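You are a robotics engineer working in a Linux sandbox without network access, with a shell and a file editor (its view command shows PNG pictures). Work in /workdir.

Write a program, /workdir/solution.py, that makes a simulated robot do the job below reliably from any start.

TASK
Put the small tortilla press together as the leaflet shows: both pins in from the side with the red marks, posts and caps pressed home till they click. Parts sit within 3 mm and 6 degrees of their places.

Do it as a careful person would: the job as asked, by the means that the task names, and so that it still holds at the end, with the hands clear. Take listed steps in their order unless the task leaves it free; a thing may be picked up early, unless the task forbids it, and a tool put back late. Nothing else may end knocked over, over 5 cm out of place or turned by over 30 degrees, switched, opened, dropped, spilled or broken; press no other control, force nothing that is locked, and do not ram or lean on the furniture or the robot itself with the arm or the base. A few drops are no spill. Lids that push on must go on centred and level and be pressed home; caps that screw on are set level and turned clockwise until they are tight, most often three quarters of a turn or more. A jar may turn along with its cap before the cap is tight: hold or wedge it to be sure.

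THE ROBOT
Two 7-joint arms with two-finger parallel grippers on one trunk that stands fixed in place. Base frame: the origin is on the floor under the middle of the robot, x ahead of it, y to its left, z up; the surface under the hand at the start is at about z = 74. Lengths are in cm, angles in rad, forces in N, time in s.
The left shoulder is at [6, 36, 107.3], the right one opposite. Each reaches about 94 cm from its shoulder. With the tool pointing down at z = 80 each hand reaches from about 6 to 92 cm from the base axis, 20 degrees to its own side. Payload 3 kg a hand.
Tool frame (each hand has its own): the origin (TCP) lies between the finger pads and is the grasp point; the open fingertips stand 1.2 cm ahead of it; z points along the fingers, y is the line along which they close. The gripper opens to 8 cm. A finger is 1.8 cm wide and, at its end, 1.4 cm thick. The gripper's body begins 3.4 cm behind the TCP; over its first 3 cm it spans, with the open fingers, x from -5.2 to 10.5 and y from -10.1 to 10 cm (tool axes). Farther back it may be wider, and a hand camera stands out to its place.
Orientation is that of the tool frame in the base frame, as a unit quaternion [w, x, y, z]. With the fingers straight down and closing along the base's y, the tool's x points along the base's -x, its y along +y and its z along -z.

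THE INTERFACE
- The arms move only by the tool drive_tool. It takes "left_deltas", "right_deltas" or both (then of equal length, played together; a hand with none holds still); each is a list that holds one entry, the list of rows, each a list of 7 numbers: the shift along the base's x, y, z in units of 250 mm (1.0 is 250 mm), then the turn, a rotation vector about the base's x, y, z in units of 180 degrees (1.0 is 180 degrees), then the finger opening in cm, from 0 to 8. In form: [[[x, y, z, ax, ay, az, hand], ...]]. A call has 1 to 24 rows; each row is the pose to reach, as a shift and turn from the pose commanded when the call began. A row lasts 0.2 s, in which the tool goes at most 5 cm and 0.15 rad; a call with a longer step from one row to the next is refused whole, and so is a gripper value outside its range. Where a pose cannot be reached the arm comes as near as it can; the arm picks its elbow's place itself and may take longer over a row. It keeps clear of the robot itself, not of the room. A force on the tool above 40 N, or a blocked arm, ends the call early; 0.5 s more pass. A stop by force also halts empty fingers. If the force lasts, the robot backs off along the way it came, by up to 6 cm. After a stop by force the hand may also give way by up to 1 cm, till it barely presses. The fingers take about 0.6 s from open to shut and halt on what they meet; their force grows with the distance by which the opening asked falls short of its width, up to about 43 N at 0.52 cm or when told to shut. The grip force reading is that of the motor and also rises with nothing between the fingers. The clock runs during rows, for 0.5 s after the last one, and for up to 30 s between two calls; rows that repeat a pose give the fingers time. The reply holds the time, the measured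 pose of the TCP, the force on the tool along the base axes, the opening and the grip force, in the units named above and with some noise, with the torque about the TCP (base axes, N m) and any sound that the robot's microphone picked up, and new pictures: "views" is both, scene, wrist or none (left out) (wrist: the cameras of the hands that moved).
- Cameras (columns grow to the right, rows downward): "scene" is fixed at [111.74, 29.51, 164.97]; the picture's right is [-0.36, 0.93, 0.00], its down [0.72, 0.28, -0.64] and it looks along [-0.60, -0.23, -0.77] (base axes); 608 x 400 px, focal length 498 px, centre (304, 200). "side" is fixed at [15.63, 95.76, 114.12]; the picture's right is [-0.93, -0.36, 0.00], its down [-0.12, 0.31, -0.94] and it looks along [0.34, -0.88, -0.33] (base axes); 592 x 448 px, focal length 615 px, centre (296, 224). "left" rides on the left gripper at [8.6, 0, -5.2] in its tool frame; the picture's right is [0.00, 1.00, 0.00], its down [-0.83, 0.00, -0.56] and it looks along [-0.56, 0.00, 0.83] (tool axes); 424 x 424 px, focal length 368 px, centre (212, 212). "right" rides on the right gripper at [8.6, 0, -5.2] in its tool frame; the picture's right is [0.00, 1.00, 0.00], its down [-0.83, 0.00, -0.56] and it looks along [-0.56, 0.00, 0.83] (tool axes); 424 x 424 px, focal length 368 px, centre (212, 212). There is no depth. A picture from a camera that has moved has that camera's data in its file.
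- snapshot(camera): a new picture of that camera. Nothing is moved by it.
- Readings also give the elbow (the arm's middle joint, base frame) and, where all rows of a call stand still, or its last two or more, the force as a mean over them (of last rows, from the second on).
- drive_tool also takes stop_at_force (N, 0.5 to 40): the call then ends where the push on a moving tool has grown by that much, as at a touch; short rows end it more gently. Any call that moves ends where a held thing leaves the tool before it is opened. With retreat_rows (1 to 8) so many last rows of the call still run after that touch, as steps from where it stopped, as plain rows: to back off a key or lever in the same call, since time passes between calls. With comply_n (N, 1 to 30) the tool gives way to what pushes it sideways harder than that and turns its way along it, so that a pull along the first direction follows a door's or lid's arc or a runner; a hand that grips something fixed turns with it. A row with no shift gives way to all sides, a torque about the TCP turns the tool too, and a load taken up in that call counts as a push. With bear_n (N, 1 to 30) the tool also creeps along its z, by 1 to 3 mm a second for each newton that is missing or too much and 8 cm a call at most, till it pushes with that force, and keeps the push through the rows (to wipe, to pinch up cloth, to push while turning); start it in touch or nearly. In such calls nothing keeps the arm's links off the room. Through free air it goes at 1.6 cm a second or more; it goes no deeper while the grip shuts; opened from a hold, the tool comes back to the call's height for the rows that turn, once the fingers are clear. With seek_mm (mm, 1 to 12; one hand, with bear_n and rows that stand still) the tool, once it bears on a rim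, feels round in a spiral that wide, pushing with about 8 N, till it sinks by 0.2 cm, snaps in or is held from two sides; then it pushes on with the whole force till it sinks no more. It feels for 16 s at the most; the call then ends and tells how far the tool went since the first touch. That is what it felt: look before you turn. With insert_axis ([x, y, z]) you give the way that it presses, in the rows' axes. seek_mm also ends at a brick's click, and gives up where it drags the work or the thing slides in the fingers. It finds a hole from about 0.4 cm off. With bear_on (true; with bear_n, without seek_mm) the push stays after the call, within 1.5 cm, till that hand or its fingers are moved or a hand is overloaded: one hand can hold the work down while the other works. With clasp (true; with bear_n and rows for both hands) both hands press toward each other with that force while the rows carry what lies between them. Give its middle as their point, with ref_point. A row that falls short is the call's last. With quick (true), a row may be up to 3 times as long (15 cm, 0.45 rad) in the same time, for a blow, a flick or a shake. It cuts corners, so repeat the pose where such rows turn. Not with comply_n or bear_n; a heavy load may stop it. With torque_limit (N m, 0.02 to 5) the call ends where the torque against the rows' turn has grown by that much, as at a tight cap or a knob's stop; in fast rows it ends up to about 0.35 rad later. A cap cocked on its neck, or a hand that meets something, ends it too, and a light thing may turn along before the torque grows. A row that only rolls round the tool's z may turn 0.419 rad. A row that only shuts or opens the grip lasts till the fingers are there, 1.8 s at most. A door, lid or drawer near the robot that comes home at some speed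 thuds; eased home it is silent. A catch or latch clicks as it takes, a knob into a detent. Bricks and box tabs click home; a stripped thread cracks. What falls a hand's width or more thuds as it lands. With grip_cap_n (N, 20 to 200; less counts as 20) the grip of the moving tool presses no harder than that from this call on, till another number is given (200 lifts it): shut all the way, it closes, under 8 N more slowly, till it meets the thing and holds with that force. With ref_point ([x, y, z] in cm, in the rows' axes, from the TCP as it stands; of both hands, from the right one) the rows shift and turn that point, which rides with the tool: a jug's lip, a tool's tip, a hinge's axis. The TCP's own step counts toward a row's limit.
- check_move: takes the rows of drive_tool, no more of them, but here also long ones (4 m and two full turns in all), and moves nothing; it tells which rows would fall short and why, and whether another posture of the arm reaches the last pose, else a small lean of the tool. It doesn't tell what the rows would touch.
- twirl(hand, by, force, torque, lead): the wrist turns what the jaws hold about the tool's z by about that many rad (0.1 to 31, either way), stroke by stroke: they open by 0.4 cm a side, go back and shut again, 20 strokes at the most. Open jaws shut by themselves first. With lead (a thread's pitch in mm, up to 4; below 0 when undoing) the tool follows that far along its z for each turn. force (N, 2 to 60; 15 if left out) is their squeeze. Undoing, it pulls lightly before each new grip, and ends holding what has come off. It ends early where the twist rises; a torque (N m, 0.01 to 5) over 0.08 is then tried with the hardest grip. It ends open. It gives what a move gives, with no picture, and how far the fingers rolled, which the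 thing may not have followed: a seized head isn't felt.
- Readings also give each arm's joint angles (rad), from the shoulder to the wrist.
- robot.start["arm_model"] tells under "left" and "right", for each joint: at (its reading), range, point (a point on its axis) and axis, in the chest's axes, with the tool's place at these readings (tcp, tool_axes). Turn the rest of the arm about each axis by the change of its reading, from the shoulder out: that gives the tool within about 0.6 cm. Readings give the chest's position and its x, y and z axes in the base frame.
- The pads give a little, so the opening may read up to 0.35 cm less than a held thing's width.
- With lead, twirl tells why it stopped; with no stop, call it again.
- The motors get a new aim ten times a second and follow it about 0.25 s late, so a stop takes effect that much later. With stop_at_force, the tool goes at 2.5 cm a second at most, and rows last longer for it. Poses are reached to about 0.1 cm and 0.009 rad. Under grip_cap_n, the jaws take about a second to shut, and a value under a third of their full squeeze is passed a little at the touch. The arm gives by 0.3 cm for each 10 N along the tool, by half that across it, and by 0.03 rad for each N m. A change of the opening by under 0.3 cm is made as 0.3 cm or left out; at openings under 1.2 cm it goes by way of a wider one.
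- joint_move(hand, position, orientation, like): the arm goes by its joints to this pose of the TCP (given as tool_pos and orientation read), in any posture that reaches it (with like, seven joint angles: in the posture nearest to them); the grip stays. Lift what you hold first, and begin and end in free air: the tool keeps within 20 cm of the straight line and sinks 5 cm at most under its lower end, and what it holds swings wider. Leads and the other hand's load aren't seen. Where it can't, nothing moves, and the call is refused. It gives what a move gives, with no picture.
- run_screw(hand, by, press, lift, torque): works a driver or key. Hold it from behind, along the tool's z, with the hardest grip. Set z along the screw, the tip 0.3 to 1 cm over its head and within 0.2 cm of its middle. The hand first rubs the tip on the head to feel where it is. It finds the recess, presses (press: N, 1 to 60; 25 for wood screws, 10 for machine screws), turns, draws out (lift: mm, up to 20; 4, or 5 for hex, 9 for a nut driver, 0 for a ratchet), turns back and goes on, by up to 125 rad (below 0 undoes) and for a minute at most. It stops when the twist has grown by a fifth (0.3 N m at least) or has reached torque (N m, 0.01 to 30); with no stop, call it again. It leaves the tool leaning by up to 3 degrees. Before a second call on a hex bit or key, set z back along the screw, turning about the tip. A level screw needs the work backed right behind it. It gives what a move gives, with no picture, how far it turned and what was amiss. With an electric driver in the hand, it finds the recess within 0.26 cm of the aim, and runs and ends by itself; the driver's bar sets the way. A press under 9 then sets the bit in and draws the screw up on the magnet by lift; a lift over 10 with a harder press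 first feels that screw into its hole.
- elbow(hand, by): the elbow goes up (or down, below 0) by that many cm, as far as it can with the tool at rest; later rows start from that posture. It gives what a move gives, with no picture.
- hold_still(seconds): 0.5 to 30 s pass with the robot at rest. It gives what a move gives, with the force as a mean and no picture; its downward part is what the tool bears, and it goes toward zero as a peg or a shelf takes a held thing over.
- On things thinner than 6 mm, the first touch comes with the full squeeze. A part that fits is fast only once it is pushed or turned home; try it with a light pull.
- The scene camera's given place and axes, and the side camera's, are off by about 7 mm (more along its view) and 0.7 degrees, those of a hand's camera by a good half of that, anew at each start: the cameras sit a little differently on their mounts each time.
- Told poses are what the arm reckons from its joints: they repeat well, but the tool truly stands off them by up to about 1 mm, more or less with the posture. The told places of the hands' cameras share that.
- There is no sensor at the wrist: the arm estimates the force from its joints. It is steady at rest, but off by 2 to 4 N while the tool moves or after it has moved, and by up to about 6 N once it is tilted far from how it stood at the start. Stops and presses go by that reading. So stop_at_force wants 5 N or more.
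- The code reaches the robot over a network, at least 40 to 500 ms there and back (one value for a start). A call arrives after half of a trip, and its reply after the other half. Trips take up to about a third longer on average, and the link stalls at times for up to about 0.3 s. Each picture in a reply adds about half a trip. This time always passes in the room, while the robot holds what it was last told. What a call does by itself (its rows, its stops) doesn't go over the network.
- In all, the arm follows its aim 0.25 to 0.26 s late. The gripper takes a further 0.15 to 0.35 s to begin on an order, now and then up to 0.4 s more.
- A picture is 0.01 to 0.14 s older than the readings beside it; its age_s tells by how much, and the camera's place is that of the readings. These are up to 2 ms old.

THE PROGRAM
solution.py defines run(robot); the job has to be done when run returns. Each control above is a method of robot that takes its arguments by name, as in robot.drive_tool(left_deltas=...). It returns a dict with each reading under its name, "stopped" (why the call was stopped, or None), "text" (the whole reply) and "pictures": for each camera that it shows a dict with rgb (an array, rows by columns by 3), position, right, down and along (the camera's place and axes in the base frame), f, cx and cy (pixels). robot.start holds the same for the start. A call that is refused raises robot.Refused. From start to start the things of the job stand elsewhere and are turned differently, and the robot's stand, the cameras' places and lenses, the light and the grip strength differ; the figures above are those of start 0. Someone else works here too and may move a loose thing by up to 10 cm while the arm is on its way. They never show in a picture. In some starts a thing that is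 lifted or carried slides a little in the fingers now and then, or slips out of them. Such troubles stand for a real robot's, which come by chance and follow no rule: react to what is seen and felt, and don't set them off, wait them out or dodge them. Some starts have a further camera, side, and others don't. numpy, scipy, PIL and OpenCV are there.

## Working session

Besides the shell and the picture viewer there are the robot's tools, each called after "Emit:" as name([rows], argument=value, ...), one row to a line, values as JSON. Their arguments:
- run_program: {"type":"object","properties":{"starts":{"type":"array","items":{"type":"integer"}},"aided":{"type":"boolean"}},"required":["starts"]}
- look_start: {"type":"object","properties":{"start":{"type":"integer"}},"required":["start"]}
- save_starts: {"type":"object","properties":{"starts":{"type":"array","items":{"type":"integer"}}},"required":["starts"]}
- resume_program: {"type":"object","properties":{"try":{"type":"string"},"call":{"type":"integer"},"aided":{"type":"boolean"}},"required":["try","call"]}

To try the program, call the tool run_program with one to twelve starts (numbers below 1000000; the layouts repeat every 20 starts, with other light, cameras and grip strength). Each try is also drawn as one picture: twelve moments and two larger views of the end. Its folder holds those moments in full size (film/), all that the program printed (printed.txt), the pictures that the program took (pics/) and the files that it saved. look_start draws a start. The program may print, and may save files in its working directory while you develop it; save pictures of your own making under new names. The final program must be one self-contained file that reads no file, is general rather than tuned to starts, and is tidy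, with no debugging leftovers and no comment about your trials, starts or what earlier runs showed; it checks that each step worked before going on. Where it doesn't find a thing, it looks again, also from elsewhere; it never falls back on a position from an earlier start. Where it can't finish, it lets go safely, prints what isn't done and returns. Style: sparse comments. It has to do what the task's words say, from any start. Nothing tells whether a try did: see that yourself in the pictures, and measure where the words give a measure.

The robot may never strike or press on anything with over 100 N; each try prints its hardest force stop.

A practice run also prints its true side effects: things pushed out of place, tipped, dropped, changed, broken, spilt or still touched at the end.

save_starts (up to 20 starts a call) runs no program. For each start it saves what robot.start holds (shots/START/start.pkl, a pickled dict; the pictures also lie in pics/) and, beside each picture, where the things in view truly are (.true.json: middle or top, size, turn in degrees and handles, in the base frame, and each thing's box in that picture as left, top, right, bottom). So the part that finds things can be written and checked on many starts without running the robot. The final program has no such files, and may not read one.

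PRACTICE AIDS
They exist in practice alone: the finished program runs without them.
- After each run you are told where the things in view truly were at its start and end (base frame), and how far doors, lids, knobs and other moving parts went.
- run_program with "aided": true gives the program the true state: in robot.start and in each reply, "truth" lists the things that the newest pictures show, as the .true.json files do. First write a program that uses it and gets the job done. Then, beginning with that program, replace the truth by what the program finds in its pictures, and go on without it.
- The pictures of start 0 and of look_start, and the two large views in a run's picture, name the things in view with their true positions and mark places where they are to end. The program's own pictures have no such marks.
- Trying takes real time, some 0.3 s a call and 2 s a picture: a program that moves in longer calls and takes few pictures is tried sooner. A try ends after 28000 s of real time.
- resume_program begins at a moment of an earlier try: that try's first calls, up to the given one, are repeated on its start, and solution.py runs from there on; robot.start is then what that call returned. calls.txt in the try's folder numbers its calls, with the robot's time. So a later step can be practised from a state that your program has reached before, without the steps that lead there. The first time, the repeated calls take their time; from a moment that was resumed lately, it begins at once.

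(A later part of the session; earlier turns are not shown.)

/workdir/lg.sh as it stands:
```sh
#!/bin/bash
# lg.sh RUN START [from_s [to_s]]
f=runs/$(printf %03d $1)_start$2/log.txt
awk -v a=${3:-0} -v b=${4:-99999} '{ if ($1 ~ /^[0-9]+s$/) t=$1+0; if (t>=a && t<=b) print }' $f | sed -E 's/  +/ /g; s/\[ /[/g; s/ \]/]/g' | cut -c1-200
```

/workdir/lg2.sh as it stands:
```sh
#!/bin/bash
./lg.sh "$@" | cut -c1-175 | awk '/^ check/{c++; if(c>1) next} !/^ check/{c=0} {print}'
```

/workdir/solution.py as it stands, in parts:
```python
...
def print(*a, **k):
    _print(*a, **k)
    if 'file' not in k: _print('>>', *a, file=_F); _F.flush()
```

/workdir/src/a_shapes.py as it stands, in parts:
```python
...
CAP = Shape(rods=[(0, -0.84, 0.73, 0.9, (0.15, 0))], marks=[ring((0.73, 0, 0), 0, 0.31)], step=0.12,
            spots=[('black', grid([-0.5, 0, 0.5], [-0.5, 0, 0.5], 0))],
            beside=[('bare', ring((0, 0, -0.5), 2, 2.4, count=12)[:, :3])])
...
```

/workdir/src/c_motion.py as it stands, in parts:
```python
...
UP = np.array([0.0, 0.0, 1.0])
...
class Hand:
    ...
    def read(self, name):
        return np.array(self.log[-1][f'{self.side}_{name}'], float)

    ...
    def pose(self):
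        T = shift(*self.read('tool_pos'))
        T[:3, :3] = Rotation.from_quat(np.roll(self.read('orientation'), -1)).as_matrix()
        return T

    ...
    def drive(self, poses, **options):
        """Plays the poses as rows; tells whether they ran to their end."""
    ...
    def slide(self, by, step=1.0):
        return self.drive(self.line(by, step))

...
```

Emit:
run_program(starts=[41,42,43,44,45,46,47,48,49,50], aided=true)

```text
start 41: the program ran to its end; ended at 840 s after 452 calls; force stops 0; side effects: none; picture: runs/036_start41/film.png
truly, at the start (base frame, cm): press base middle [47.0, 14.7, 77.7], turned -89.0 degrees; press lid middle [51.1, 51.8, 76.9], turned -3.0 degrees; press lever middle [59.6, -18.3, 76.7], turned -163.0 degrees; long hinge pin middle [50.4, -11.4, 76.2], turned -179.0 degrees; short lever pin middle [43.5, -13.3, 76.2], turned -179.0 degrees; press post middle [36.4, 28.4, 79.2], turned -89.0 degrees; press post middle [37.2, 0.4, 79.2], turned -89.0 degrees; pin cap middle [49.4, 33.8, 76.4], turned 1.0 degrees; pin cap middle [42.4, 33.6, 76.4], turned 1.0 degrees; grey work board middle [47.8, 14.7, 75.1], turned -89.0 degrees; tortilla press leaflet middle [77.3, 16.6, 87.3], turned -89.0 degrees
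truly, at the end (base frame, cm): press base middle [44.9, 14.6, 77.7], turned -80.0 degrees; press lid middle [47.1, 15.1, 79.7], turned -80.0 degrees; press lever middle [47.7, 15.0, 82.6], turned -81.0 degrees; long hinge pin middle [54.6, 16.2, 79.0], turned -170.0 degrees; short lever pin middle [36.1, 12.9, 82.6], turned -170.0 degrees; press post middle [35.7, 15.1, 80.3], turned -80.0 degrees; press post middle [36.4, 10.9, 80.3], turned -80.0 degrees; pin cap middle [53.5, 22.3, 79.0], turned 10.0 degrees; pin cap middle [35.4, 17.0, 82.6], turned 10.0 degrees
The press is together.

start 42: the program ran to its end; ended at 980 s after 515 calls; force stops 0; side effects: none; picture: runs/036_start42/film.png
truly, at the start (base frame, cm): press base middle [59.0, 6.3, 77.7], turned 99.0 degrees; press lid middle [61.0, 45.0, 76.9], turned -138.0 degrees; press lever middle [67.0, -20.2, 76.9], turned 180.0 degrees; long hinge pin middle [57.9, -19.9, 76.2], turned 180.0 degrees; short lever pin middle [50.9, -21.6, 76.2], turned 180.0 degrees; press post middle [45.0, 20.3, 79.2], turned -90.0 degrees; press post middle [45.0, -7.7, 79.2], turned -90.0 degrees; pin cap middle [58.1, 25.3, 76.4], turned 0.0 degrees; pin cap middle [51.1, 25.3, 76.4], turned 0.0 degrees; grey work board middle [56.0, 6.3, 75.1], turned -90.0 degrees; tortilla press leaflet middle [86.6, 19.2, 87.3], turned -90.0 degrees
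truly, at the end (base frame, cm): press base middle [50.2, 6.8, 77.7], turned -91.0 degrees; press lid middle [52.4, 6.7, 79.7], turned -91.0 degrees; press lever middle [53.0, 6.7, 82.6], turned -92.0 degrees; long hinge pin middle [60.0, 6.4, 79.0], turned 179.0 degrees; short lever pin middle [41.1, 6.9, 82.6], turned 179.0 degrees; press post middle [41.1, 4.9, 80.3], turned 89.0 degrees; press post middle [41.2, 9.1, 80.3], turned 89.0 degrees; pin cap middle [60.1, 12.6, 79.0], turned -1.0 degrees; pin cap middle [41.2, 11.1, 82.6], turned -1.0 degrees
Trouble: the short pin slipped out of the right hand.
Trouble: the short pin slipped out of the right hand.
The press is together.

start 43: the program ran to its end; ended at 964 s after 466 calls; force stops 0; side effects: none; picture: runs/036_start43/film.png
truly, at the start (base frame, cm): press base middle [49.0, 8.9, 77.7], turned 92.0 degrees; press lid middle [45.1, 42.3, 76.9], turned -77.0 degrees; press lever middle [63.6, -15.9, 76.9], turned -14.0 degrees; long hinge pin middle [54.6, -15.8, 76.2], turned -179.0 degrees; short lever pin middle [47.7, -17.7, 76.2], turned -179.0 degrees; press post middle [40.8, 24.0, 79.2], turned -89.0 degrees; press post middle [41.4, -4.0, 79.2], turned -89.0 degrees; pin cap middle [53.7, 29.3, 76.4], turned 1.0 degrees; pin cap middle [46.7, 29.1, 76.4], turned 1.0 degrees; tortilla press leaflet middle [81.6, 15.5, 87.3], turned -92.0 degrees; grey work board middle [52.1, 10.3, 75.1], turned -89.0 degrees
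truly, at the end (base frame, cm): press base middle [47.2, 8.6, 77.7], turned -91.0 degrees; press lid middle [49.5, 8.5, 79.7], turned -91.0 degrees; press lever middle [50.0, 8.5, 82.6], turned -91.0 degrees; long hinge pin middle [57.0, 8.3, 79.0], turned 179.0 degrees; short lever pin middle [38.2, 8.6, 82.6], turned 179.0 degrees; press post middle [38.2, 6.7, 80.3], turned 89.0 degrees; press post middle [38.2, 10.9, 80.3], turned 89.0 degrees; pin cap middle [57.1, 14.5, 79.0], turned -1.0 degrees; pin cap middle [38.3, 13.0, 82.5], turned -1.0 degrees
The press is together.

start 44: the program ran to its end; ended at 1332 s after 499 calls; force stops 0; side effects: none; picture: runs/036_start44/film.png
truly, at the start (base frame, cm): press base middle [57.0, 3.4, 77.7], turned -91.0 degrees; press lid middle [61.7, 38.5, 76.9], turned 131.0 degrees; press lever middle [71.1, -22.1, 76.8], turned 172.0 degrees; long hinge pin middle [59.4, -22.8, 76.2], turned 179.0 degrees; short lever pin middle [52.3, -24.4, 76.2], turned 179.0 degrees; press post middle [47.0, 17.5, 79.2], turned -91.0 degrees; press post middle [46.6, -10.5, 79.2], turned -91.0 degrees; pin cap middle [60.1, 22.3, 76.4], turned -1.0 degrees; pin cap middle [53.1, 22.4, 76.4], turned -1.0 degrees; grey work board middle [57.8, 3.4, 75.1], turned -91.0 degrees; tortilla press leaflet middle [86.1, 8.9, 87.3], turned -90.0 degrees
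truly, at the end (base frame, cm): press base middle [57.0, 3.4, 77.7], turned -91.0 degrees; press lid middle [61.7, 38.5, 76.9], turned 131.0 degrees; press lever middle [71.1, -22.1, 76.8], turned 172.0 degrees; long hinge pin middle [59.4, -22.8, 76.2], turned 179.0 degrees; short lever pin middle [52.3, -24.4, 76.2], turned 179.0 degrees; press post middle [48.0, 5.6, 80.3], turned -91.0 degrees; press post middle [13.8, -18.6, 5.5], turned -65.0 degrees; pin cap middle [60.1, 22.3, 76.4], turned -1.0 degrees; pin cap middle [53.1, 22.4, 76.4], turned -1.0 degrees
Trouble: the second post slipped out of the right hand.
Trouble: the second post is nowhere to be seen.
Trouble: the second post is nowhere to be seen.
Trouble: the second post is nowhere to be seen.
Trouble: the second post is nowhere to be seen.
Trouble: the second post is nowhere to be seen.
Trouble: the second post is nowhere to be seen.
Trouble: the second post is nowhere to be seen.
Trouble: the second post is nowhere to be seen.
Not done: second post, lid, long pin, long pin's cap, lever, short pin, short pin's cap.

start 45: the program ran to its end; ended at 1004 s after 454 calls; force stops 0; side effects: none; picture: runs/036_start45/film.png
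truly, at the start (base frame, cm): press base middle [46.8, 2.6, 77.7], turned -89.0 degrees; press lid middle [52.5, 36.8, 76.9], turned 135.0 degrees; press lever middle [35.7, -28.3, 76.3], turned 177.0 degrees; long hinge pin middle [49.9, -23.5, 76.2], turned -179.0 degrees; short lever pin middle [42.9, -25.3, 76.2], turned -179.0 degrees; press post middle [36.5, 16.5, 79.2], turned -89.0 degrees; press post middle [36.8, -11.5, 79.2], turned -89.0 degrees; pin cap middle [49.5, 21.7, 76.4], turned 1.0 degrees; pin cap middle [42.5, 21.6, 76.4], turned 1.0 degrees; tortilla press leaflet middle [77.0, -0.5, 87.3], turned -88.0 degrees; grey work board middle [47.6, 2.7, 75.1], turned -89.0 degrees
truly, at the end (base frame, cm): press base middle [43.0, 2.7, 77.7], turned -89.0 degrees; press lid middle [45.3, 2.9, 79.7], turned -89.0 degrees; press lever middle [45.8, 2.8, 82.6], turned -89.0 degrees; long hinge pin middle [52.9, 2.8, 79.0], turned -179.0 degrees; short lever pin middle [34.0, 2.5, 82.6], turned -179.0 degrees; press post middle [34.0, 4.7, 80.3], turned -89.0 degrees; press post middle [34.1, 0.5, 80.3], turned -89.0 degrees; pin cap middle [52.8, 9.0, 79.0], turned 1.0 degrees; pin cap middle [33.9, 6.8, 82.5], turned 180.0 degrees
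The press is together.

start 46: the program ran to its end; ended at 939 s after 471 calls; force stops 0; side effects: none; picture: runs/036_start46/film.png
truly, at the start (base frame, cm): press base middle [46.6, 13.8, 77.7], turned -92.0 degrees; press lid middle [55.3, 50.9, 76.9], turned 74.0 degrees; press lever middle [57.6, -13.0, 76.9], turned 178.0 degrees; long hinge pin middle [48.5, -12.4, 76.2], turned 178.0 degrees; short lever pin middle [41.5, -13.9, 76.2], turned 178.0 degrees; press post middle [36.8, 28.1, 79.2], turned -92.0 degrees; press post middle [36.0, 0.1, 79.2], turned -92.0 degrees; pin cap middle [50.0, 32.7, 76.4], turned -2.0 degrees; pin cap middle [43.0, 32.9, 76.4], turned -2.0 degrees; grey work board middle [47.4, 13.8, 75.1], turned -92.0 degrees; tortilla press leaflet middle [77.9, 10.1, 87.3], turned -90.0 degrees
truly, at the end (base frame, cm): press base middle [43.8, 13.9, 77.7], turned -91.0 degrees; press lid middle [46.0, 13.8, 79.7], turned -90.0 degrees; press lever middle [46.6, 13.7, 82.6], turned -92.0 degrees; long hinge pin middle [53.6, 13.6, 79.0], turned 179.0 degrees; short lever pin middle [34.8, 13.8, 82.6], turned 179.0 degrees; press post middle [34.8, 16.1, 80.3], turned -91.0 degrees; press post middle [34.8, 11.9, 80.3], turned -91.0 degrees; pin cap middle [53.6, 19.8, 79.0], turned -1.0 degrees; pin cap middle [34.8, 18.0, 82.6], turned -1.0 degrees
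The press is together.

start 47: the program ran to its end; ended at 1237 s after 559 calls; force stops 2, the hardest at 40 N; side effects: none; picture: runs/036_start47/film.png
truly, at the start (base frame, cm): press base middle [42.6, 17.1, 77.7], turned 94.0 degrees; press lid middle [52.4, 55.2, 76.9], turned 124.0 degrees; press lever middle [37.6, -19.1, 76.3], turned 100.0 degrees; long hinge pin middle [45.4, -5.7, 76.2], turned -179.0 degrees; short lever pin middle [38.5, -7.6, 76.2], turned -179.0 degrees; press post middle [31.6, 34.1, 79.2], turned -89.0 degrees; press post middle [32.2, 6.1, 79.2], turned -89.0 degrees; pin cap middle [44.6, 39.4, 76.4], turned 1.0 degrees; pin cap middle [37.6, 39.2, 76.4], turned 1.0 degrees; grey work board middle [42.9, 20.4, 75.1], turned -89.0 degrees; tortilla press leaflet middle [72.9, 15.9, 87.3], turned -90.0 degrees
truly, at the end (base frame, cm): press base middle [41.3, 12.6, 77.7], turned -90.0 degrees; press lid middle [43.4, 12.7, 79.7], turned -90.0 degrees; press lever middle [44.1, 12.6, 82.6], turned -91.0 degrees; long hinge pin middle [51.0, 12.5, 79.0], turned -180.0 degrees; short lever pin middle [32.3, 12.5, 82.6], turned -180.0 degrees; press post middle [32.3, 14.7, 80.3], turned 90.0 degrees; press post middle [32.3, 10.5, 80.3], turned 90.0 degrees; pin cap middle [51.0, 18.8, 78.9], turned 0.0 degrees; pin cap middle [32.3, 16.7, 82.6], turned 0.0 degrees
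Trouble: the fingers met something on their way to the long pin.
Trouble: the short pin's cap slipped out of the left hand.
Trouble: the left hand has no clear way.
The press is together.

start 48: the program ran to its end; ended at 960 s after 482 calls; force stops 0; side effects: none; picture: runs/036_start48/film.png
truly, at the start (base frame, cm): press base middle [55.6, 15.0, 77.7], turned -91.0 degrees; press lid middle [65.0, 45.7, 76.9], turned -5.0 degrees; press lever middle [67.2, -11.6, 76.9], turned 179.0 degrees; long hinge pin middle [58.1, -11.2, 76.2], turned 180.0 degrees; short lever pin middle [51.1, -12.8, 76.2], turned 180.0 degrees; press post middle [45.5, 29.1, 79.2], turned -91.0 degrees; press post middle [45.3, 1.1, 79.2], turned -91.0 degrees; pin cap middle [58.7, 34.0, 76.4], turned -1.0 degrees; pin cap middle [51.7, 34.0, 76.4], turned -1.0 degrees; grey work board middle [56.4, 15.0, 75.1], turned -91.0 degrees; tortilla press leaflet middle [85.8, 4.8, 87.3], turned -91.0 degrees
truly, at the end (base frame, cm): press base middle [50.8, 15.1, 77.7], turned -90.0 degrees; press lid middle [53.2, 15.1, 79.7], turned -90.0 degrees; press lever middle [53.6, 15.0, 82.6], turned -91.0 degrees; long hinge pin middle [60.7, 14.9, 79.0], turned 180.0 degrees; short lever pin middle [41.9, 15.0, 82.6], turned 180.0 degrees; press post middle [41.9, 17.3, 80.3], turned -91.0 degrees; press post middle [41.8, 13.1, 80.3], turned -91.0 degrees; pin cap middle [60.7, 21.1, 79.0], turned 0.0 degrees; pin cap middle [41.9, 19.2, 82.6], turned 0.0 degrees
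Trouble: the fingers did not get beside the short pin's cap.
The press is together.

start 49: the program ran to its end; ended at 907 s after 441 calls; force stops 0; side effects: none; picture: runs/036_start49/film.png
truly, at the start (base frame, cm): press base middle [55.6, 12.3, 77.7], turned -90.0 degrees; press lid middle [56.5, 45.6, 76.9], turned -89.0 degrees; press lever middle [70.6, -2.2, 76.6], turned 6.0 degrees; long hinge pin middle [58.4, -13.8, 76.2], turned -180.0 degrees; short lever pin middle [51.4, -15.5, 76.2], turned -180.0 degrees; press post middle [45.3, 26.3, 79.2], turned -90.0 degrees; press post middle [45.4, -1.7, 79.2], turned -90.0 degrees; pin cap middle [58.4, 31.3, 76.4], turned 0.0 degrees; pin cap middle [51.4, 31.3, 76.4], turned 0.0 degrees; grey work board middle [56.4, 12.3, 75.1], turned -90.0 degrees; tortilla press leaflet middle [86.5, 9.2, 87.3], turned -91.0 degrees
truly, at the end (base frame, cm): press base middle [55.6, 12.4, 77.7], turned -90.0 degrees; press lid middle [57.9, 12.4, 79.7], turned -90.0 degrees; press lever middle [58.4, 12.4, 82.6], turned -90.0 degrees; long hinge pin middle [65.4, 12.3, 79.0], turned 180.0 degrees; short lever pin middle [46.6, 12.3, 82.6], turned -180.0 degrees; press post middle [46.6, 14.5, 80.3], turned -90.0 degrees; press post middle [46.6, 10.3, 80.3], turned -90.0 degrees; pin cap middle [65.4, 18.5, 79.0], turned 0.0 degrees; pin cap middle [46.6, 16.5, 82.6], turned 0.0 degrees
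The press is together.

start 50: the program ran to its end; ended at 891 s after 471 calls; force stops 0; side effects: none; picture: runs/036_start50/film.png
truly, at the start (base frame, cm): press base middle [48.4, 16.0, 77.7], turned -101.0 degrees; press lid middle [63.9, 51.9, 76.9], turned 158.0 degrees; press lever middle [67.8, 0.8, 76.7], turned -19.0 degrees; long hinge pin middle [57.8, -11.6, 76.2], turned 180.0 degrees; short lever pin middle [50.8, -13.3, 76.2], turned 180.0 degrees; press post middle [44.9, 28.6, 79.2], turned -90.0 degrees; press post middle [44.8, 0.6, 79.2], turned -90.0 degrees; pin cap middle [58.0, 33.6, 76.4], turned 0.0 degrees; pin cap middle [51.0, 33.6, 76.4], turned 0.0 degrees; grey work board middle [55.9, 14.6, 75.1], turned -90.0 degrees; tortilla press leaflet middle [86.4, 22.6, 87.3], turned -89.0 degrees
truly, at the end (base frame, cm): press base middle [48.4, 16.1, 77.7], turned -101.0 degrees; press lid middle [50.7, 15.6, 79.7], turned -101.0 degrees; press lever middle [51.2, 15.5, 82.6], turned -101.0 degrees; long hinge pin middle [58.0, 14.1, 79.0], turned 169.0 degrees; short lever pin middle [39.5, 17.7, 82.6], turned 169.0 degrees; press post middle [40.0, 19.9, 80.3], turned -101.0 degrees; press post middle [39.2, 15.7, 80.3], turned -101.0 degrees; pin cap middle [40.4, 21.8, 82.6], turned -11.0 degrees
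Trouble: the lid slipped out of the left hand.
The press is together.
```

```bash
cd /workdir; ./lg2.sh 36 44 0 330 | head -70; grep -n "" runs/036_start44/calls.txt | sed -n '60,125p' | cut -c1-200
```

```text
21s find board @[57.87 3.36 75.03] -0 0.17 0.08 14 
21s find leaflet @[76.86 8.7 73.8] 0 0.80 0.45 14 
21s find base @[57.42 3.26 77.28] -91 0.68 0.26 14 ERR [0.42 -0.14 -0.62] tilt 0
43s calibrate base @[56.96 3.36 77.96] -91 0.88 4 -0.25 0.30 0.41 ERR [-0.04 -0.04 0.06] tilt 0
63s calibrate base @[56.97 3.33 77.94] -91 0.87 4 0.13 -0.46 -0.70 ERR [-0.03 -0.07 0.04] tilt 0
63s find board @[57.78 3.36 75.24] -1 0.48 0.18 14 
63s find leaflet @[76.58 8.81 74.4] 0 1.05 0.46 14 
63s find lid @[61.77 38.59 77.21] 131 0.94 0.53 14 ERR [0.05 0.07 0.03] tilt 0
63s find lever @[70.91 -22.08 77.05] 171 1.01 0.77 30 ERR [-0.19 0.02 0.25] tilt 2
63s find first post @[47.01 17.5 80.2] 89 1.01 0.99 14 ERR [0.01 0. 0.03] tilt 0
63s find second post @[46.58 -10.5 80.28] 89 0.94 0.90 14 ERR [-0.02 0.01 0.11] tilt 0
63s find long pin @[59.54 -23.4 76.08] 90 0.41 0.33 14 ERR [0.15 -0. -0.11] tilt 90
63s find short pin @[52.34 -25.01 76.14] 91 0.51 0.30 14 ERR [0.03 -0.01 -0.06] tilt 90
63s find long pin's cap @[53.09 22.44 76.45] 88 0.70 0.69 14 ERR [-0.01 0.04 0.05] tilt 90
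63s find short pin's cap @[60.08 22.35 76.45] 90 0.69 0.63 14 ERR [-0.02 0.05 0.05] tilt 90
108s study first post 2 75 0.02 0.02 0.02 
108s find first post @[46.93 17.49 80.28] 89 0.83 0.83 31 ERR [-0.07 -0.02 0.11] tilt 0
108s face first post 0.60 -0.20 
108s refit short pin's cap @[53.09 22.39 76.42] 89 0.62 0.63 ERR [-0.01 -0.01 0.02] tilt 90
108s take first post left 0.24 0.25 2.92 1.80 
118s refit first post @[46.96 17.49 80.29] 89 0.79 0.86 ERR [-0.04 -0.01 0.12] tilt 0
124s gripped first post 2.92 2.92 
139s study first post 2 2 0.06 0.07 0.04 
145s see base @[56.97 3.34 77.96] -91 0.79 0.79 0.02 ERR [-0.03 -0.06 0.06] tilt 0
145s held first post @[48.11 5.52 85.43] 89 0.75 108 [-0.09 0.00 -0.02 | 0.1 0.8 0.3] ERR [0.01 -0.07 0.06] tilt 0
145s goal first post [-2.12 -9.80 1.10 | 0.0 0.0 180.0] 
154s probe first post 0.00 0.00 0 1.20 -0.20 0.70 0.00 
156s post down first post 0.05 0.02 0.14 
161s press first post True 18.80 3 
177s study second post 2 71 0.02 0.02 0.03 
177s find second post @[46.55 -10.51 80.24] 89 0.90 0.25 31 ERR [-0.04 -0.01 0.07] tilt 0
177s face second post 0.34 -0.37 
177s take second post right 0.24 0.18 2.92 1.80 
186s unwind right [-0.23 -0.44 -0.3 2.62 -0.15 0.96 -0.41] 
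191s refit second post @[46.57 -10.51 80.23] 89 0.82 0.84 ERR [-0.03 -0.01 0.06] tilt 0
197s gripped second post 2.92 2.92 
 ! 200s right [47.08 -6.07 86.56] ['stopped in row 4 (right hand): the held thing left the tool; the commanded pose is now the measured one']
>> Trouble: the second post slipped out of the right hand.
 ! 200s left [39.98 56.01 103.02] ['heard: thud']
214s study second post 2 24 0.07 0.06 0.13 
214s find second post @[53.56 -4.78 79.61] -91 0.24 0.20 181 ERR [6.53 -10.4 -0.69] tilt 0
254s find second post @[36.92 58.06 78.85] 178 0.29 0.25 178 ERR [-11.11 52.46 -2.42] tilt 0
302s find second post @[47.81 1.47 83.06] -90 0.36 0.29 178 ERR [-0.18 -4.16 1.79] tilt 0
60:60 125.7 s drive_tool
61:61 125.8 s check_move
62:62 127.9 s drive_tool
63:63 128.7 s drive_tool
64:64 128.9 s check_move
65:65 132.6 s drive_tool
66:66 134.1 s drive_tool
67:67 134.3 s check_move
68:68 138.6 s drive_tool
69:69 139.4 s drive_tool
70:70 139.6 s check_move
71:71 144.5 s drive_tool
72:72 145.4 s drive_tool
73:73 151.3 s drive_tool
74:74 154.2 s drive_tool
75:75 156.0 s drive_tool
76:76 157.5 s drive_tool
77:77 159.1 s drive_tool
78:78 160.6 s drive_tool
79:79 161.4 s drive_tool
80:80 163.5 s drive_tool
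81:81 164.8 s drive_tool
82:82 164.9 s check_move
83:83 168.2 s drive_tool
84:84 168.6 s check_move
85:85 171.1 s drive_tool
86:86 171.9 s drive_tool
87:87 172.0 s check_move
88:88 176.1 s drive_tool
89:89 176.8 s drive_tool
90:90 180.4 s check_move
91:91 183.3 s drive_tool
92:92 185.8 s joint_move
93:93 187.5 s drive_tool
94:94 187.6 s check_move
95:95 190.6 s drive_tool
96:96 191.3 s drive_tool
97:97 192.6 s drive_tool
98:98 195.3 s drive_tool
99:99 196.9 s drive_tool
100:100 198.4 s drive_tool
101:101 198.5 s check_move
102:102 199.6 s drive_tool
103:103 199.7 s check_move
104:104 200.4 s drive_tool
105:105 200.5 s check_move
106:106 201.2 s drive_tool
107:107 201.3 s check_move
108:108 204.3 s drive_tool
109:109 204.5 s check_move
110:110 208.0 s drive_tool
111:111 209.5 s drive_tool
112:112 209.6 s check_move
113:113 213.1 s drive_tool
114:114 213.9 s drive_tool
115:115 230.5 s check_move
116:116 232.1 s drive_tool
117:117 233.8 s drive_tool
118:118 234.6 s drive_tool
119:119 234.7 s check_move
120:120 237.2 s drive_tool
121:121 238.7 s drive_tool
122:122 238.8 s check_move
123:123 241.9 s drive_tool
124:124 242.0 s check_move
125:125 246.5 s drive_tool
```

View /workdir/runs/036_start44/film.png

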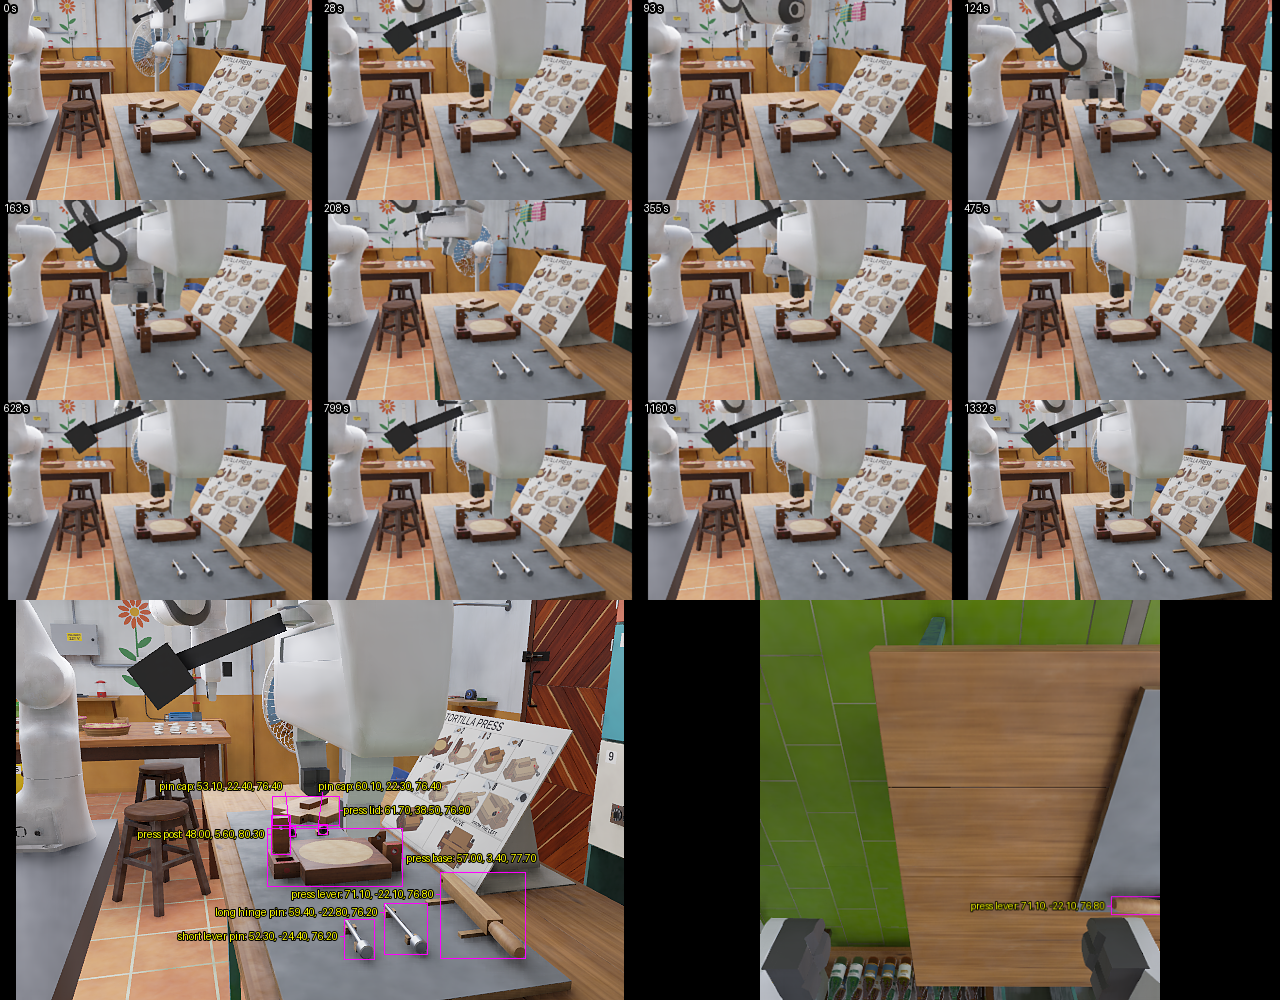

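```bash
cd /workdir && for f in runs/0[2-3]*/log.txt; do grep -B1 -A4 "slipped out" $f | grep -E "left the tool|slipped|find" | head -6 | cut -c1-140 | sed "s|^|$(dirname $f | cut -d/ -f2) |"; done | head -120
```

```text
022_start9   ! 211s left [ 40.67  52.49 100.91] ['heard: thud', 'stopped in row 11 (left hand): the held thing left the tool; the commanded pose is now
022_start9 >> Trouble: the second post slipped out of the left hand.
022_start9 221s find second post @[24.01 67.29 75.03] 54 0.12 0.12 181  ERR [-22.58  56.12  -5.28] tilt 0
022_start9 266s find second post @[36.28 63.5  74.95] -175 0.25 0.25 178  ERR [-10.32  54.27  -5.35] tilt 0
023_start3   ! 312s left [44.27 42.14 81.52] ['stopped in row 5 (left hand): the held thing left the tool; the commanded pose is now the measured one']
023_start3 >> Trouble: the lid slipped out of the left hand.
023_start3 323s find lid @[44.99 42.35 77.24] -78 0.89 0.59 16  ERR [-0.07  0.06  0.06] tilt 0
023_start3 337s find lid @[45.04 42.3  77.21] -78 0.78 0.45 15  ERR [-0.03  0.    0.03] tilt 0
023_start3   ! 355s left [44.21 42.13 90.  ] ['stopped in row 5 (left hand): the held thing left the tool; the commanded pose is now the measured one']
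023_start3 >> Trouble: the lid slipped out of the left hand.
024_start5   ! 319s left [53.03 37.44 86.89] ['stopped in row 4 (left hand): the held thing left the tool; the commanded pose is now the measured one']
024_start5 >> Trouble: the lid slipped out of the left hand.
024_start5 334s find lid @[52.48 36.99 77.35] 135 0.85 0.49 16  ERR [0.05 0.16 0.17] tilt 0
024_start5 347s find lid @[52.45 36.88 77.24] 135 0.74 0.44 15  ERR [0.03 0.06 0.06] tilt 0
024_start7   ! 662s right [36.13 -7.22 82.66] ['stopped in row 5 (right hand): the held thing left the tool; the commanded pose is now the measured one
024_start7 >> Trouble: the short pin slipped out of the right hand.
024_start7 680s find short pin @[29.11  4.23 75.9 ] -2 0.60 0.38 27  ERR [ 0.11 -0.09  0.43] tilt 90
024_start7 693s find short pin @[29.05  4.3  75.63] -1 0.52 0.27 23  ERR [ 0.05 -0.01  0.13] tilt 90
024_start8   ! 723s right [46.82 -8.   82.68] ['stopped in row 8 (right hand): the held thing left the tool; the commanded pose is now the measured one
024_start8 >> Trouble: the short pin slipped out of the right hand.
024_start8 742s find short pin @[48.36 -6.86 75.86] 89 0.37 0.34 127  ERR [ 0.07  0.04 -0.09] tilt 94
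024_start8 778s find short pin @[48.29 -6.85 75.92] 89 0.71 0.27 23  ERR [ 0.01  0.05 -0.03] tilt 94
024_start9   ! 654s right [ 62.04 -12.65  84.25] ['stopped in row 8 (right hand): the held thing left the tool; the commanded pose is now the measured 
024_start9 >> Trouble: the long pin slipped out of the right hand.
024_start9 675s find long pin @[ 60.89 -10.96  75.87] 93 0.34 0.31 127  ERR [ 0.07 -0.06 -0.05] tilt 93
024_start9 706s find long pin @[ 60.92 -10.94  75.85] 90 0.43 0.29 23  ERR [ 0.12 -0.04 -0.08] tilt 93
030_start21   ! 391s right [ 51.02 -16.64  84.29] ['stopped in row 4 (right hand): the held thing left the tool; the commanded pose is now the measured 
030_start21 >> Trouble: the long pin slipped out of the right hand.
030_start21 408s find long pin @[ 50.55 -12.4   76.24] 93 0.50 0.36 27  ERR [0.02 0.   0.04] tilt 90
030_start21 421s find long pin @[ 50.55 -12.43  76.24] 92 0.62 0.36 23  ERR [ 0.03 -0.03  0.04] tilt 90
030_start36   ! 335s left [43.84  6.96 84.24] ['stopped in row 6 (left hand): the held thing left the tool; the commanded pose is now the measured one']
030_start36 >> Trouble: the lid slipped out of the left hand.
030_start36 352s find lid @[44.65  6.78 80.13] -97 0.82 0.02 16  ERR [-0.01 -0.03  0.15] tilt 0
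030_start36 364s find lid @[44.65  6.79 80.04] -97 0.73 0.02 15  ERR [-0.02 -0.01  0.06] tilt 0
030_start37   ! 407s right [ 44.5  -20.17  79.67] ['stopped in row 5 (right hand): the held thing left the tool; the commanded pose is now the measured 
030_start37 >> Trouble: the long pin slipped out of the right hand.
030_start37 425s find long pin @[ 44.65 -14.57  76.37] 90 0.47 0.38 27  ERR [0.04 0.03 0.19] tilt 90
030_start37 439s find long pin @[ 44.63 -14.57  76.2 ] 90 0.59 0.30 23  ERR [ 0.03  0.03 -0.  ] tilt 90
030_start38   ! 134s left [36.46 17.81 84.95] ['stopped in row 5 (left hand): the held thing left the tool; the commanded pose is now the measured one']
030_start38 >> Trouble: the first post slipped out of the left hand.
030_start38 149s find first post @[36.53 17.64 80.25] -90 0.92 0.91 35  ERR [ 0.03 -0.06  0.08] tilt 0
030_start38 160s find first post @[36.52 17.66 80.21] -88 0.88 0.88 31  ERR [ 0.02 -0.05  0.04] tilt 0
030_start38   ! 384s right [ 37.1  -18.7   93.21] ['heard: thud', 'stopped in row 17 (right hand): the held thing left the tool; the commanded pose is n
030_start38 >> Trouble: the first post slipped out of the right hand.
034_start22   ! 468s right [ 57.9  -26.04  79.7 ] ['stopped in row 5 (right hand): the held thing left the tool; the commanded pose is now the measured 
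034_start22 >> Trouble: the long pin slipped out of the right hand.
034_start22 485s find long pin @[ 58.05 -20.41  76.08] 90 0.49 0.38 27  ERR [ 0.05 -0.01 -0.12] tilt 90
034_start22 499s find long pin @[ 58.04 -20.45  76.16] 89 0.53 0.27 23  ERR [ 0.05 -0.05 -0.04] tilt 90
034_start22   ! 636s left [60.4  18.7  84.28] ['stopped in row 9 (left hand): the held thing left the tool; the commanded pose is now the measured one']
034_start22 >> Trouble: the long pin's cap slipped out of the left hand.
034_start32   ! 523s right [ 45.63 -18.65  84.26] ['stopped in row 4 (right hand): the held thing left the tool; the commanded pose is now the measured 
034_start32 >> Trouble: the long pin slipped out of the right hand.
034_start32 543s find long pin @[ 45.41 -13.24  76.32] 89 0.43 0.35 27  ERR [0.11 0.06 0.09] tilt 90
034_start32 557s find long pin @[ 45.36 -13.24  76.21] 90 0.65 0.37 23  ERR [0.07 0.06 0.01] tilt 90
036_start42   ! 679s right [ 44.5  -12.87  82.03] ['stopped in row 8 (right hand): the held thing left the tool; the commanded pose is now the measured 
036_start42 >> Trouble: the short pin slipped out of the right hand.
036_start42 697s find short pin @[ 45.94 -11.07  75.9 ] 92 0.40 0.28 27  ERR [ 0.12  0.03 -0.04] tilt 94
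036_start42 718s find short pin @[ 45.82 -11.09  75.92] 91 0.76 0.29 23  ERR [ 0.01  0.   -0.02] tilt 94
036_start42   ! 735s right [ 45.84 -14.7   79.72] ['stopped in row 5 (right hand): the held thing left the tool; the commanded pose is now the measured 
036_start42 >> Trouble: the short pin slipped out of the right hand.
036_start44   ! 200s right [47.08 -6.07 86.56] ['stopped in row 4 (right hand): the held thing left the tool; the commanded pose is now the measured one
036_start44 >> Trouble: the second post slipped out of the right hand.
036_start44 214s find second post @[53.56 -4.78 79.61] -91 0.24 0.20 181  ERR [  6.53 -10.4   -0.69] tilt 0
036_start44 254s find second post @[36.92 58.06 78.85] 178 0.29 0.25 178  ERR [-11.11  52.46  -2.42] tilt 0
036_start47   ! 1022s left [32.63 19.98 84.51] ['stopped in row 11 (left hand): the held thing left the tool; the commanded pose is now the measured one
036_start47 >> Trouble: the short pin's cap slipped out of the left hand.
036_start47 1040s find short pin's cap @[32.59 24.42 76.08] -56 0.65 0.62 27  ERR [-0.01  0.02 -0.02] tilt 89
036_start47 1053s find short pin's cap @[32.58 24.38 76.08] -54 0.71 0.60 23  ERR [-0.02 -0.02 -0.02] tilt 89
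036_start50   ! 268s left [64.22 52.93 81.5 ] ['stopped in row 5 (left hand): the held thing left the tool; the commanded pose is now the measured one']
036_start50 >> Trouble: the lid slipped out of the left hand.
036_start50 286s find lid @[63.91 51.98 77.34] 159 0.86 0.53 16  ERR [-0.    0.05  0.16] tilt 0
```

```bash
cd /workdir && ./lg2.sh 36 47 | grep -n -B8 -A12 -E "Trouble" | cut -c1-190 | head -110; ./lg2.sh 36 48 | grep -B8 -A10 Trouble | cut -c1-190
```

```text
79-524s see base @[41.23 12.61 77.92] -90 0.80 0.80 0.02 ERR [-0.07 0.01 0.02] tilt 0
80-524s refit lid @[43.45 12.63 79.99] -90 0.71 0.74 ERR [-0.02 0.03 0.01] tilt 0
81-524s checked lid -0.04 0.01 -0.03 0.28 
82-543s study long pin 2 68 0.01 0.02 0.02 
83-543s find long pin @[45.47 -6.34 76.21] 91 0.74 0.42 23 ERR [0.06 -0.04 0.01] tilt 90
84-543s take long pin right 0.66 0.04 1.72 1.80 
85-560s unwind right [0.36 -0.64 -0.86 2.59 -0.54 1.06 -0.1] 
86-567s refit long pin @[45.47 -6.35 76.2] 91 0.70 0.67 ERR [0.06 -0.05 0.] tilt 90
87:>> Trouble: the fingers met something on their way to the long pin.
88-593s study long pin 2 67 0.01 0.02 0.02 
89-593s find long pin @[45.46 -6.34 76.2] 91 0.75 0.41 23 ERR [0.05 -0.04 0.] tilt 90
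90-593s take long pin right 0.74 0.12 1.72 1.80 
91-603s refit long pin @[45.46 -6.37 76.2] 91 0.65 0.61 ERR [0.05 -0.07 -0.] tilt 90
92-610s gripped long pin 1.69 1.72 
93- check left fall short: row 4 (row 4: the arm would meet the other arm; short by 5.3 cm and 0.052 rad; no clear posture reaches the last pose 
94-629s study long pin 2 1 0.03 0.05 0.05 
95-635s see base @[41.23 12.62 77.93] -90 0.70 0.71 0.01 ERR [-0.07 0.02 0.03] tilt 0
96-635s refit lid @[43.42 12.63 80.02] -90 0.74 0.83 ERR [-0.06 0.03 0.04] tilt 0
97-635s checked lid -0.01 -0.02 -0.00 0.56 
98-635s held long pin @[50.99 -0.53 78.99] 91 0.66 54 [-0.07 -0.00 0.02 | 0.0 0.0 -0.9] ERR [-0.02 0.07 -0.01] tilt 90
99-635s goal long pin [9.20 9.00 3.80 | 0.0 0.0 180.0] 
--
156-996s study short pin's cap 2 45 0.02 0.02 0.03 
157-996s find short pin's cap @[37.54 39.28 76.42] -89 0.70 0.55 23 ERR [-0.06 0.08 0.02] tilt 90
158-996s face short pin's cap 0 -0.19 
159-996s take short pin's cap left 1.08 0.49 1.70 0.80 
160-1004s refit short pin's cap @[37.54 39.28 76.39] -89 0.70 0.77 ERR [-0.06 0.08 -0.01] tilt 90
161-1013s cap touch short pin's cap True 0.96 0.18 
162-1016s gripped short pin's cap 1.66 1.70 
163- ! 1022s left [32.63 19.98 84.51] ['stopped in row 11 (left hand): the held thing left the tool; the commanded pose is now the measured one']
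164:>> Trouble: the short pin's cap slipped out of the left hand.
165-1040s study short pin's cap 2 27 0.07 0.05 0.16 
166-1040s find short pin's cap @[32.59 24.42 76.08] -56 0.65 0.62 27 ERR [-0.01 0.02 -0.02] tilt 89
167-1053s study short pin's cap 2 21 0.03 0.03 0.03 
168-1053s find short pin's cap @[32.58 24.38 76.08] -54 0.71 0.60 23 ERR [-0.02 -0.02 -0.02] tilt 89
169-1053s face short pin's cap 0 0 
170-1053s take short pin's cap left 1.26 0.03 1.70 0.80 
171-1064s unwind left [-0.08 -0.46 -0.44 2.61 -0.23 0.97 -0.35] 
172:>> Trouble: the left hand has no clear way.
173-1081s study short pin's cap 2 21 0.03 0.03 0.04 
174-1081s find short pin's cap @[32.56 24.39 76.07] -54 0.64 0.52 23 ERR [-0.04 -0.01 -0.03] tilt 89
175-1081s face short pin's cap 0 0 
176-1081s take short pin's cap left 1.50 0.74 1.70 0.80 
177-1093s refit short pin's cap @[32.58 24.42 76.09] -54 0.67 0.77 ERR [-0.02 0.02 -0.01] tilt 89
178-1104s cap touch short pin's cap True -0.01 0.85 
179-1108s gripped short pin's cap 1.69 1.70 
180- check right fall short: row 6, 7 (row 6: the arm would meet the other arm; short by 9.8 cm and 0.087 rad; another posture of the arm reaches t
181-1131s study short pin's cap 2 1 0.05 0.08 0.06 
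182-1136s see base @[41.23 12.61 77.93] -90 0.64 0.64 0.02 ERR [-0.07 0.01 0.03] tilt 0
183-1136s held short pin's cap @[32.28 19.07 83.76] -90 0.70 54 [0.10 0.08 -0.03 | 0.0 -0.1 -0.3] ERR [-0.02 0.07 -0.04] tilt 90
184-1136s goal short pin's cap [-4.23 -9.80 7.40 | -15.0 0.0 0.0] 
772s pin in short pin 0.03 -0.04 0.02 
784s home short pin True -0.04 0 
798s study short pin's cap 2 74 0.02 0.02 0.03 
798s find short pin's cap @[51.56 34.03 76.4] -90 0.68 0.54 23 ERR [-0.14 0.03 0.] tilt 90
798s face short pin's cap 0 -0.20 
798s take short pin's cap left 0.38 0.24 1.70 0.80 
805s refit short pin's cap @[51.56 34.03 76.39] -90 0.69 0.72 ERR [-0.14 0.03 -0.01] tilt 90
808s cap touch short pin's cap True 3.12 -2.01 
>> Trouble: the fingers did not get beside the short pin's cap.
823s study short pin's cap 2 74 0.02 0.02 0.03 
823s find short pin's cap @[51.56 34.03 76.38] -91 0.67 0.54 23 ERR [-0.14 0.03 -0.02] tilt 90
823s face short pin's cap 0 -0.19 
823s take short pin's cap left 0.57 0.43 1.70 0.80 
830s refit short pin's cap @[51.56 34.03 76.35] -90 0.65 0.73 ERR [-0.14 0.03 -0.05] tilt 90
838s cap touch short pin's cap True 0.93 0.14 
841s gripped short pin's cap 1.71 1.70 
856s study short pin's cap 2 0 0.05 0.08 0.06 
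861s see base @[50.78 15.18 78.04] -90 0.64 0.68 0.07 ERR [-0.02 0.08 0.14] tilt 0
861s held short pin's cap @[41.81 21.66 83.81] -90 0.62 54 [0.15 0.05 -0.02 | -0.0 1.5 -0.0] ERR [-0.09 0.16 0.01] tilt 90
```

```bash
cd /workdir && ls runs/036_start44 runs/035_start39/film; head -c 600 runs/036_start44/calls.txt; ./lg2.sh 30 38 120 420 | cut -c1-220
```

```text
runs/035_start39/film:
00_0s.png
01_28s.png
02_63s.png
03_116s.png
04_164s.png
05_205s.png
06_296s.png
07_367s.png
08_510s.png
09_636s.png
10_844s.png
11_922s.png

runs/036_start44:
calls.txt
film
film.png
log.txt
looks.pkl
pics
printed.txt
solution.py
1 0.1 s check_move
2 2.2 s drive_tool
3 3.4 s drive_tool
4 4.1 s drive_tool
5 4.2 s check_move
6 6.7 s drive_tool
7 8.2 s drive_tool
8 8.3 s check_move
9 10.7 s drive_tool
10 10.7 s check_move
11 12.9 s drive_tool
12 14.0 s drive_tool
13 14.8 s drive_tool
14 14.9 s check_move
15 17.4 s drive_tool
16 18.9 s drive_tool
17 19.0 s check_move
18 21.1 s drive_tool
19 27.9 s check_move
20 31.1 s drive_tool
21 31.8 s drive_tool
22 31.9 s check_move
23 34.3 s drive_tool
24 35.0 s drive_tool
25 35.1 s check_move
26 37.1 s drive_tool
27 37.8 s drive_tool
28 37.9 s check_move
29 42.3 s drive_tool
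30 43.3 121s unwind left [0.09 -0.51 -0.6 2.6 -0.34 1. -0.26] 
127s refit first post @[36.46 17.73 80.24] -88 0.83 0.89 ERR [-0.04 -0.08 0.07] tilt 0
132s gripped first post 2.90 2.92 
 ! 134s left [36.46 17.81 84.95] ['stopped in row 5 (left hand): the held thing left the tool; the commanded pose is now the measured one']
>> Trouble: the first post slipped out of the left hand.
149s study first post 2 25 0.12 0.12 0.15 
149s find first post @[36.53 17.64 80.25] -90 0.92 0.91 35 ERR [0.03 -0.06 0.08] tilt 0
160s study first post 2 58 0.02 0.02 0.03 
160s find first post @[36.52 17.66 80.21] -88 0.88 0.88 31 ERR [0.02 -0.05 0.04] tilt 0
160s face first post 0.60 -0.36 
160s refit short pin's cap @[42.42 22.89 76.34] 92 0.63 0.61 ERR [0.02 -0.01 -0.06] tilt 90
160s take first post left 0.46 0.21 2.92 1.80 
177s refit first post @[36.53 17.65 80.22] -88 0.83 0.90 ERR [0.03 -0.05 0.05] tilt 0
182s gripped first post 2.88 2.92 
196s study first post 2 1 0.06 0.07 0.04 
202s see base @[46.96 4.05 77.99] -89 0.76 0.76 0.00 ERR [-0.04 0.05 0.09] tilt 0
202s held first post @[37.89 6.52 83.89] -89 0.53 54 [-0.07 -0.04 0.25 | 0.2 21.1 -0.2] ERR [-0.03 -0.64 1.88] tilt 22
202s goal first post [-2.12 -9.80 1.10 | 0.0 0.0 0.0] 
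210s probe first post 0.00 0.00 0 1.16 -0.80 1.00 1.70 
211s post down first post 0.08 0.03 0.05 
236s press first post False 19.40 15 
>> Trouble: the first post did not click home.
240s set down first post @[55.53 16.22 80.24] -89 [55.53 16.21 75.24 | -0.0 -0.0 -88.6] 21.09 ERR [17.63 8.72 -1.83] tilt 22
258s study first post 2 71 0.02 0.02 0.03 
258s find first post @[55.58 19.37 76.03] -42 0.87 0.71 31 ERR [-0.03 0.04 -0.08] tilt 90
258s face first post 0.60 -0.38 
258s refit long pin's cap @[49.4 23.03 76.38] 91 0.72 0.67 ERR [-0. -0.07 -0.02] tilt 90
272s study first post 2 64 0.02 0.02 0.02 
272s find first post @[55.58 19.36 76.04] -36 0.97 0.75 31 ERR [-0.04 0.03 -0.07] tilt 90
272s face first post 0.60 -0.39 
272s refit long pin's cap @[49.44 23.02 76.32] 90 0.47 0.50 ERR [0.04 -0.08 -0.08] tilt 90
272s take first post left 0.22 0.25 2.92 1.80 
281s refit first post @[55.57 19.36 76.04] -41 0.75 0.74 ERR [-0.05 0.03 -0.07] tilt 90
287s gripped first post 2.86 2.92 
289s set down first post @[35.25 27.73 76.09] -81 [35.13 32.72 76.08 | 68.2 69.9 -68.3] 0.24 ERR [-20.38 8.4 -0.02] tilt 90
308s study first post 2 25 0.02 0.02 0.03 
308s find first post @[35.25 27.67 76.03] -24 0.81 0.62 31 ERR [0.03 0.04 -0.07] tilt 90
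308s face first post 0.60 -0.39 
308s take first post left 1.05 0.30 2.92 1.80 
317s refit first post @[35.25 27.67 76.04] -51 0.75 0.74 ERR [0.03 0.04 -0.07] tilt 90
323s gripped first post 2.86 2.92 
324s set down first post @[36.61 -28.26 76.11] -81 [36.48 -23.26 76.11 | 68.2 69.9 -68.3] 0.42 ERR [-0.52 -17.09 -3.09] tilt 0
356s study first post 2 47 0.02 0.02 0.02 
356s find first post @[36.7 -28.24 76.08] -35 0.91 0.66 31 ERR [-0.02 0.03 -0.03] tilt 90
356s face first post 0.60 -0.36 
356s take first post right 4.20 29.68 2.92 1.10 
372s refit first post @[36.7 -28.24 76.08] -36 0.83 0.90 ERR [-0.03 0.03 -0.02] tilt 90
378s gripped first post 2.90 2.92 
 ! 384s right [37.1 -18.7 93.21] ['heard: thud', 'stopped in row 17 (right hand): the held thing left the tool; the commanded pose is now the measured one']
>> Trouble: the first post slipped out of the right hand.
400s study first post 2 25 0.06 0.07 0.09 
400s find first post @[37.5 -18.82 76.2] -57 1.06 0.82 35 ERR [0.03 0.01 0.1] tilt 90
418s study first post 2 70 0.02 0.02 0.02 
418s find first post @[37.49 -18.82 76.07] -55 0.91 0.68 31 ERR [0.03 0.01 -0.03] tilt 90
418s face first post 0.60 -0.39 
418s refit second post @[37.12 -10.21 80.25] -89 0.80 0.81 ERR [0.02 -0.01 0.08] tilt 0
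418s refit short pin @[43.42 -24.51 76.23] 91 0.57 0.49 ERR [0.01 -0.01 0.03] tilt 90
418s take first post right 3.63 29.86 2.92 1.80 
```

```bash
cd /workdir && cat > tmp/drop.sh <<'EOF'
#!/bin/bash
# drop.sh DEEPER CAP LIFT RISE STEP
cd /workdir
cat src/a_shapes.py src/b_vision.py src/c_motion.py | grep -v '#D$' > solution.py
cat >> solution.py <<EOT

import pickle
def run(robot):
    h = Hand.__new__(Hand)
    h.robot, h.side, h.log, h.asked = robot, 'right', [robot.start], 4.72
    if $1: h.slide(-$1 * UP, 0.25)
    h.asked = 0.0
    h.drive([h.pose] * 3, grip_cap_n=$2)
    print(h.opening, h.read('finger_force'), h.pose[:3, 3])
    ok = h.slide($3 * UP, 0.75)
    if ok: h.slide(np.array([1.4, 11.7, $4]), $5)
    print(h.log[-1]['stopped'], h.pose[:3, 3], h.opening)
    r = robot.hold_still(seconds=2)
    print([l for x in h.log[1:] + [r] for l in x['text'].splitlines() if l.startswith('heard')], r['right_grip_width'])
EOT
EOF
chmod +x tmp/drop.sh; tmp/drop.sh 0 200 3 2.1 2.0
```

```text
(no output)
```

Emit:
resume_program(try="036_start44", call=98)

```text
start 44: the program ran to its end; ended at 202 s after 4 calls; force stops 0; side effects: none; picture: runs/037_start44/film.png
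truly, at the start (base frame, cm): press base middle [57.0, 3.4, 77.7], turned -91.0 degrees; press lid middle [61.7, 38.5, 76.9], turned 131.0 degrees; press lever middle [71.1, -22.1, 76.8], turned 172.0 degrees; long hinge pin middle [59.4, -22.8, 76.2], turned 179.0 degrees; short lever pin middle [52.3, -24.4, 76.2], turned 179.0 degrees; press post middle [47.0, 17.5, 79.2], turned -91.0 degrees; press post middle [46.6, -10.5, 79.2], turned -91.0 degrees; pin cap middle [60.1, 22.3, 76.4], turned -1.0 degrees; pin cap middle [53.1, 22.4, 76.4], turned -1.0 degrees; grey work board middle [57.8, 3.4, 75.1], turned -91.0 degrees; tortilla press leaflet middle [86.1, 8.9, 87.3], turned -90.0 degrees
truly, at the end (base frame, cm): press base middle [57.0, 3.4, 77.7], turned -91.0 degrees; press lid middle [61.7, 38.5, 76.9], turned 131.0 degrees; press lever middle [71.1, -22.1, 76.8], turned 172.0 degrees; long hinge pin middle [59.4, -22.8, 76.2], turned 179.0 degrees; short lever pin middle [52.3, -24.4, 76.2], turned 179.0 degrees; press post middle [48.0, 5.6, 80.3], turned -91.0 degrees; press post middle [46.8, -6.6, 79.2], turned -91.0 degrees; pin cap middle [60.1, 22.3, 76.4], turned -1.0 degrees; pin cap middle [53.1, 22.4, 76.4], turned -1.0 degrees; grey work board middle [57.8, 3.4, 75.1], turned -91.0 degrees; tortilla press leaflet middle [86.1, 8.9, 87.3], turned -90.0 degrees
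2.92 25.2 [ 46.58 -10.47  81.89]
stopped in row 5 (right hand): the held thing left the tool; the commanded pose is now the measured one [47.49 -2.47 86.29] 0.0
[] 0.0
```

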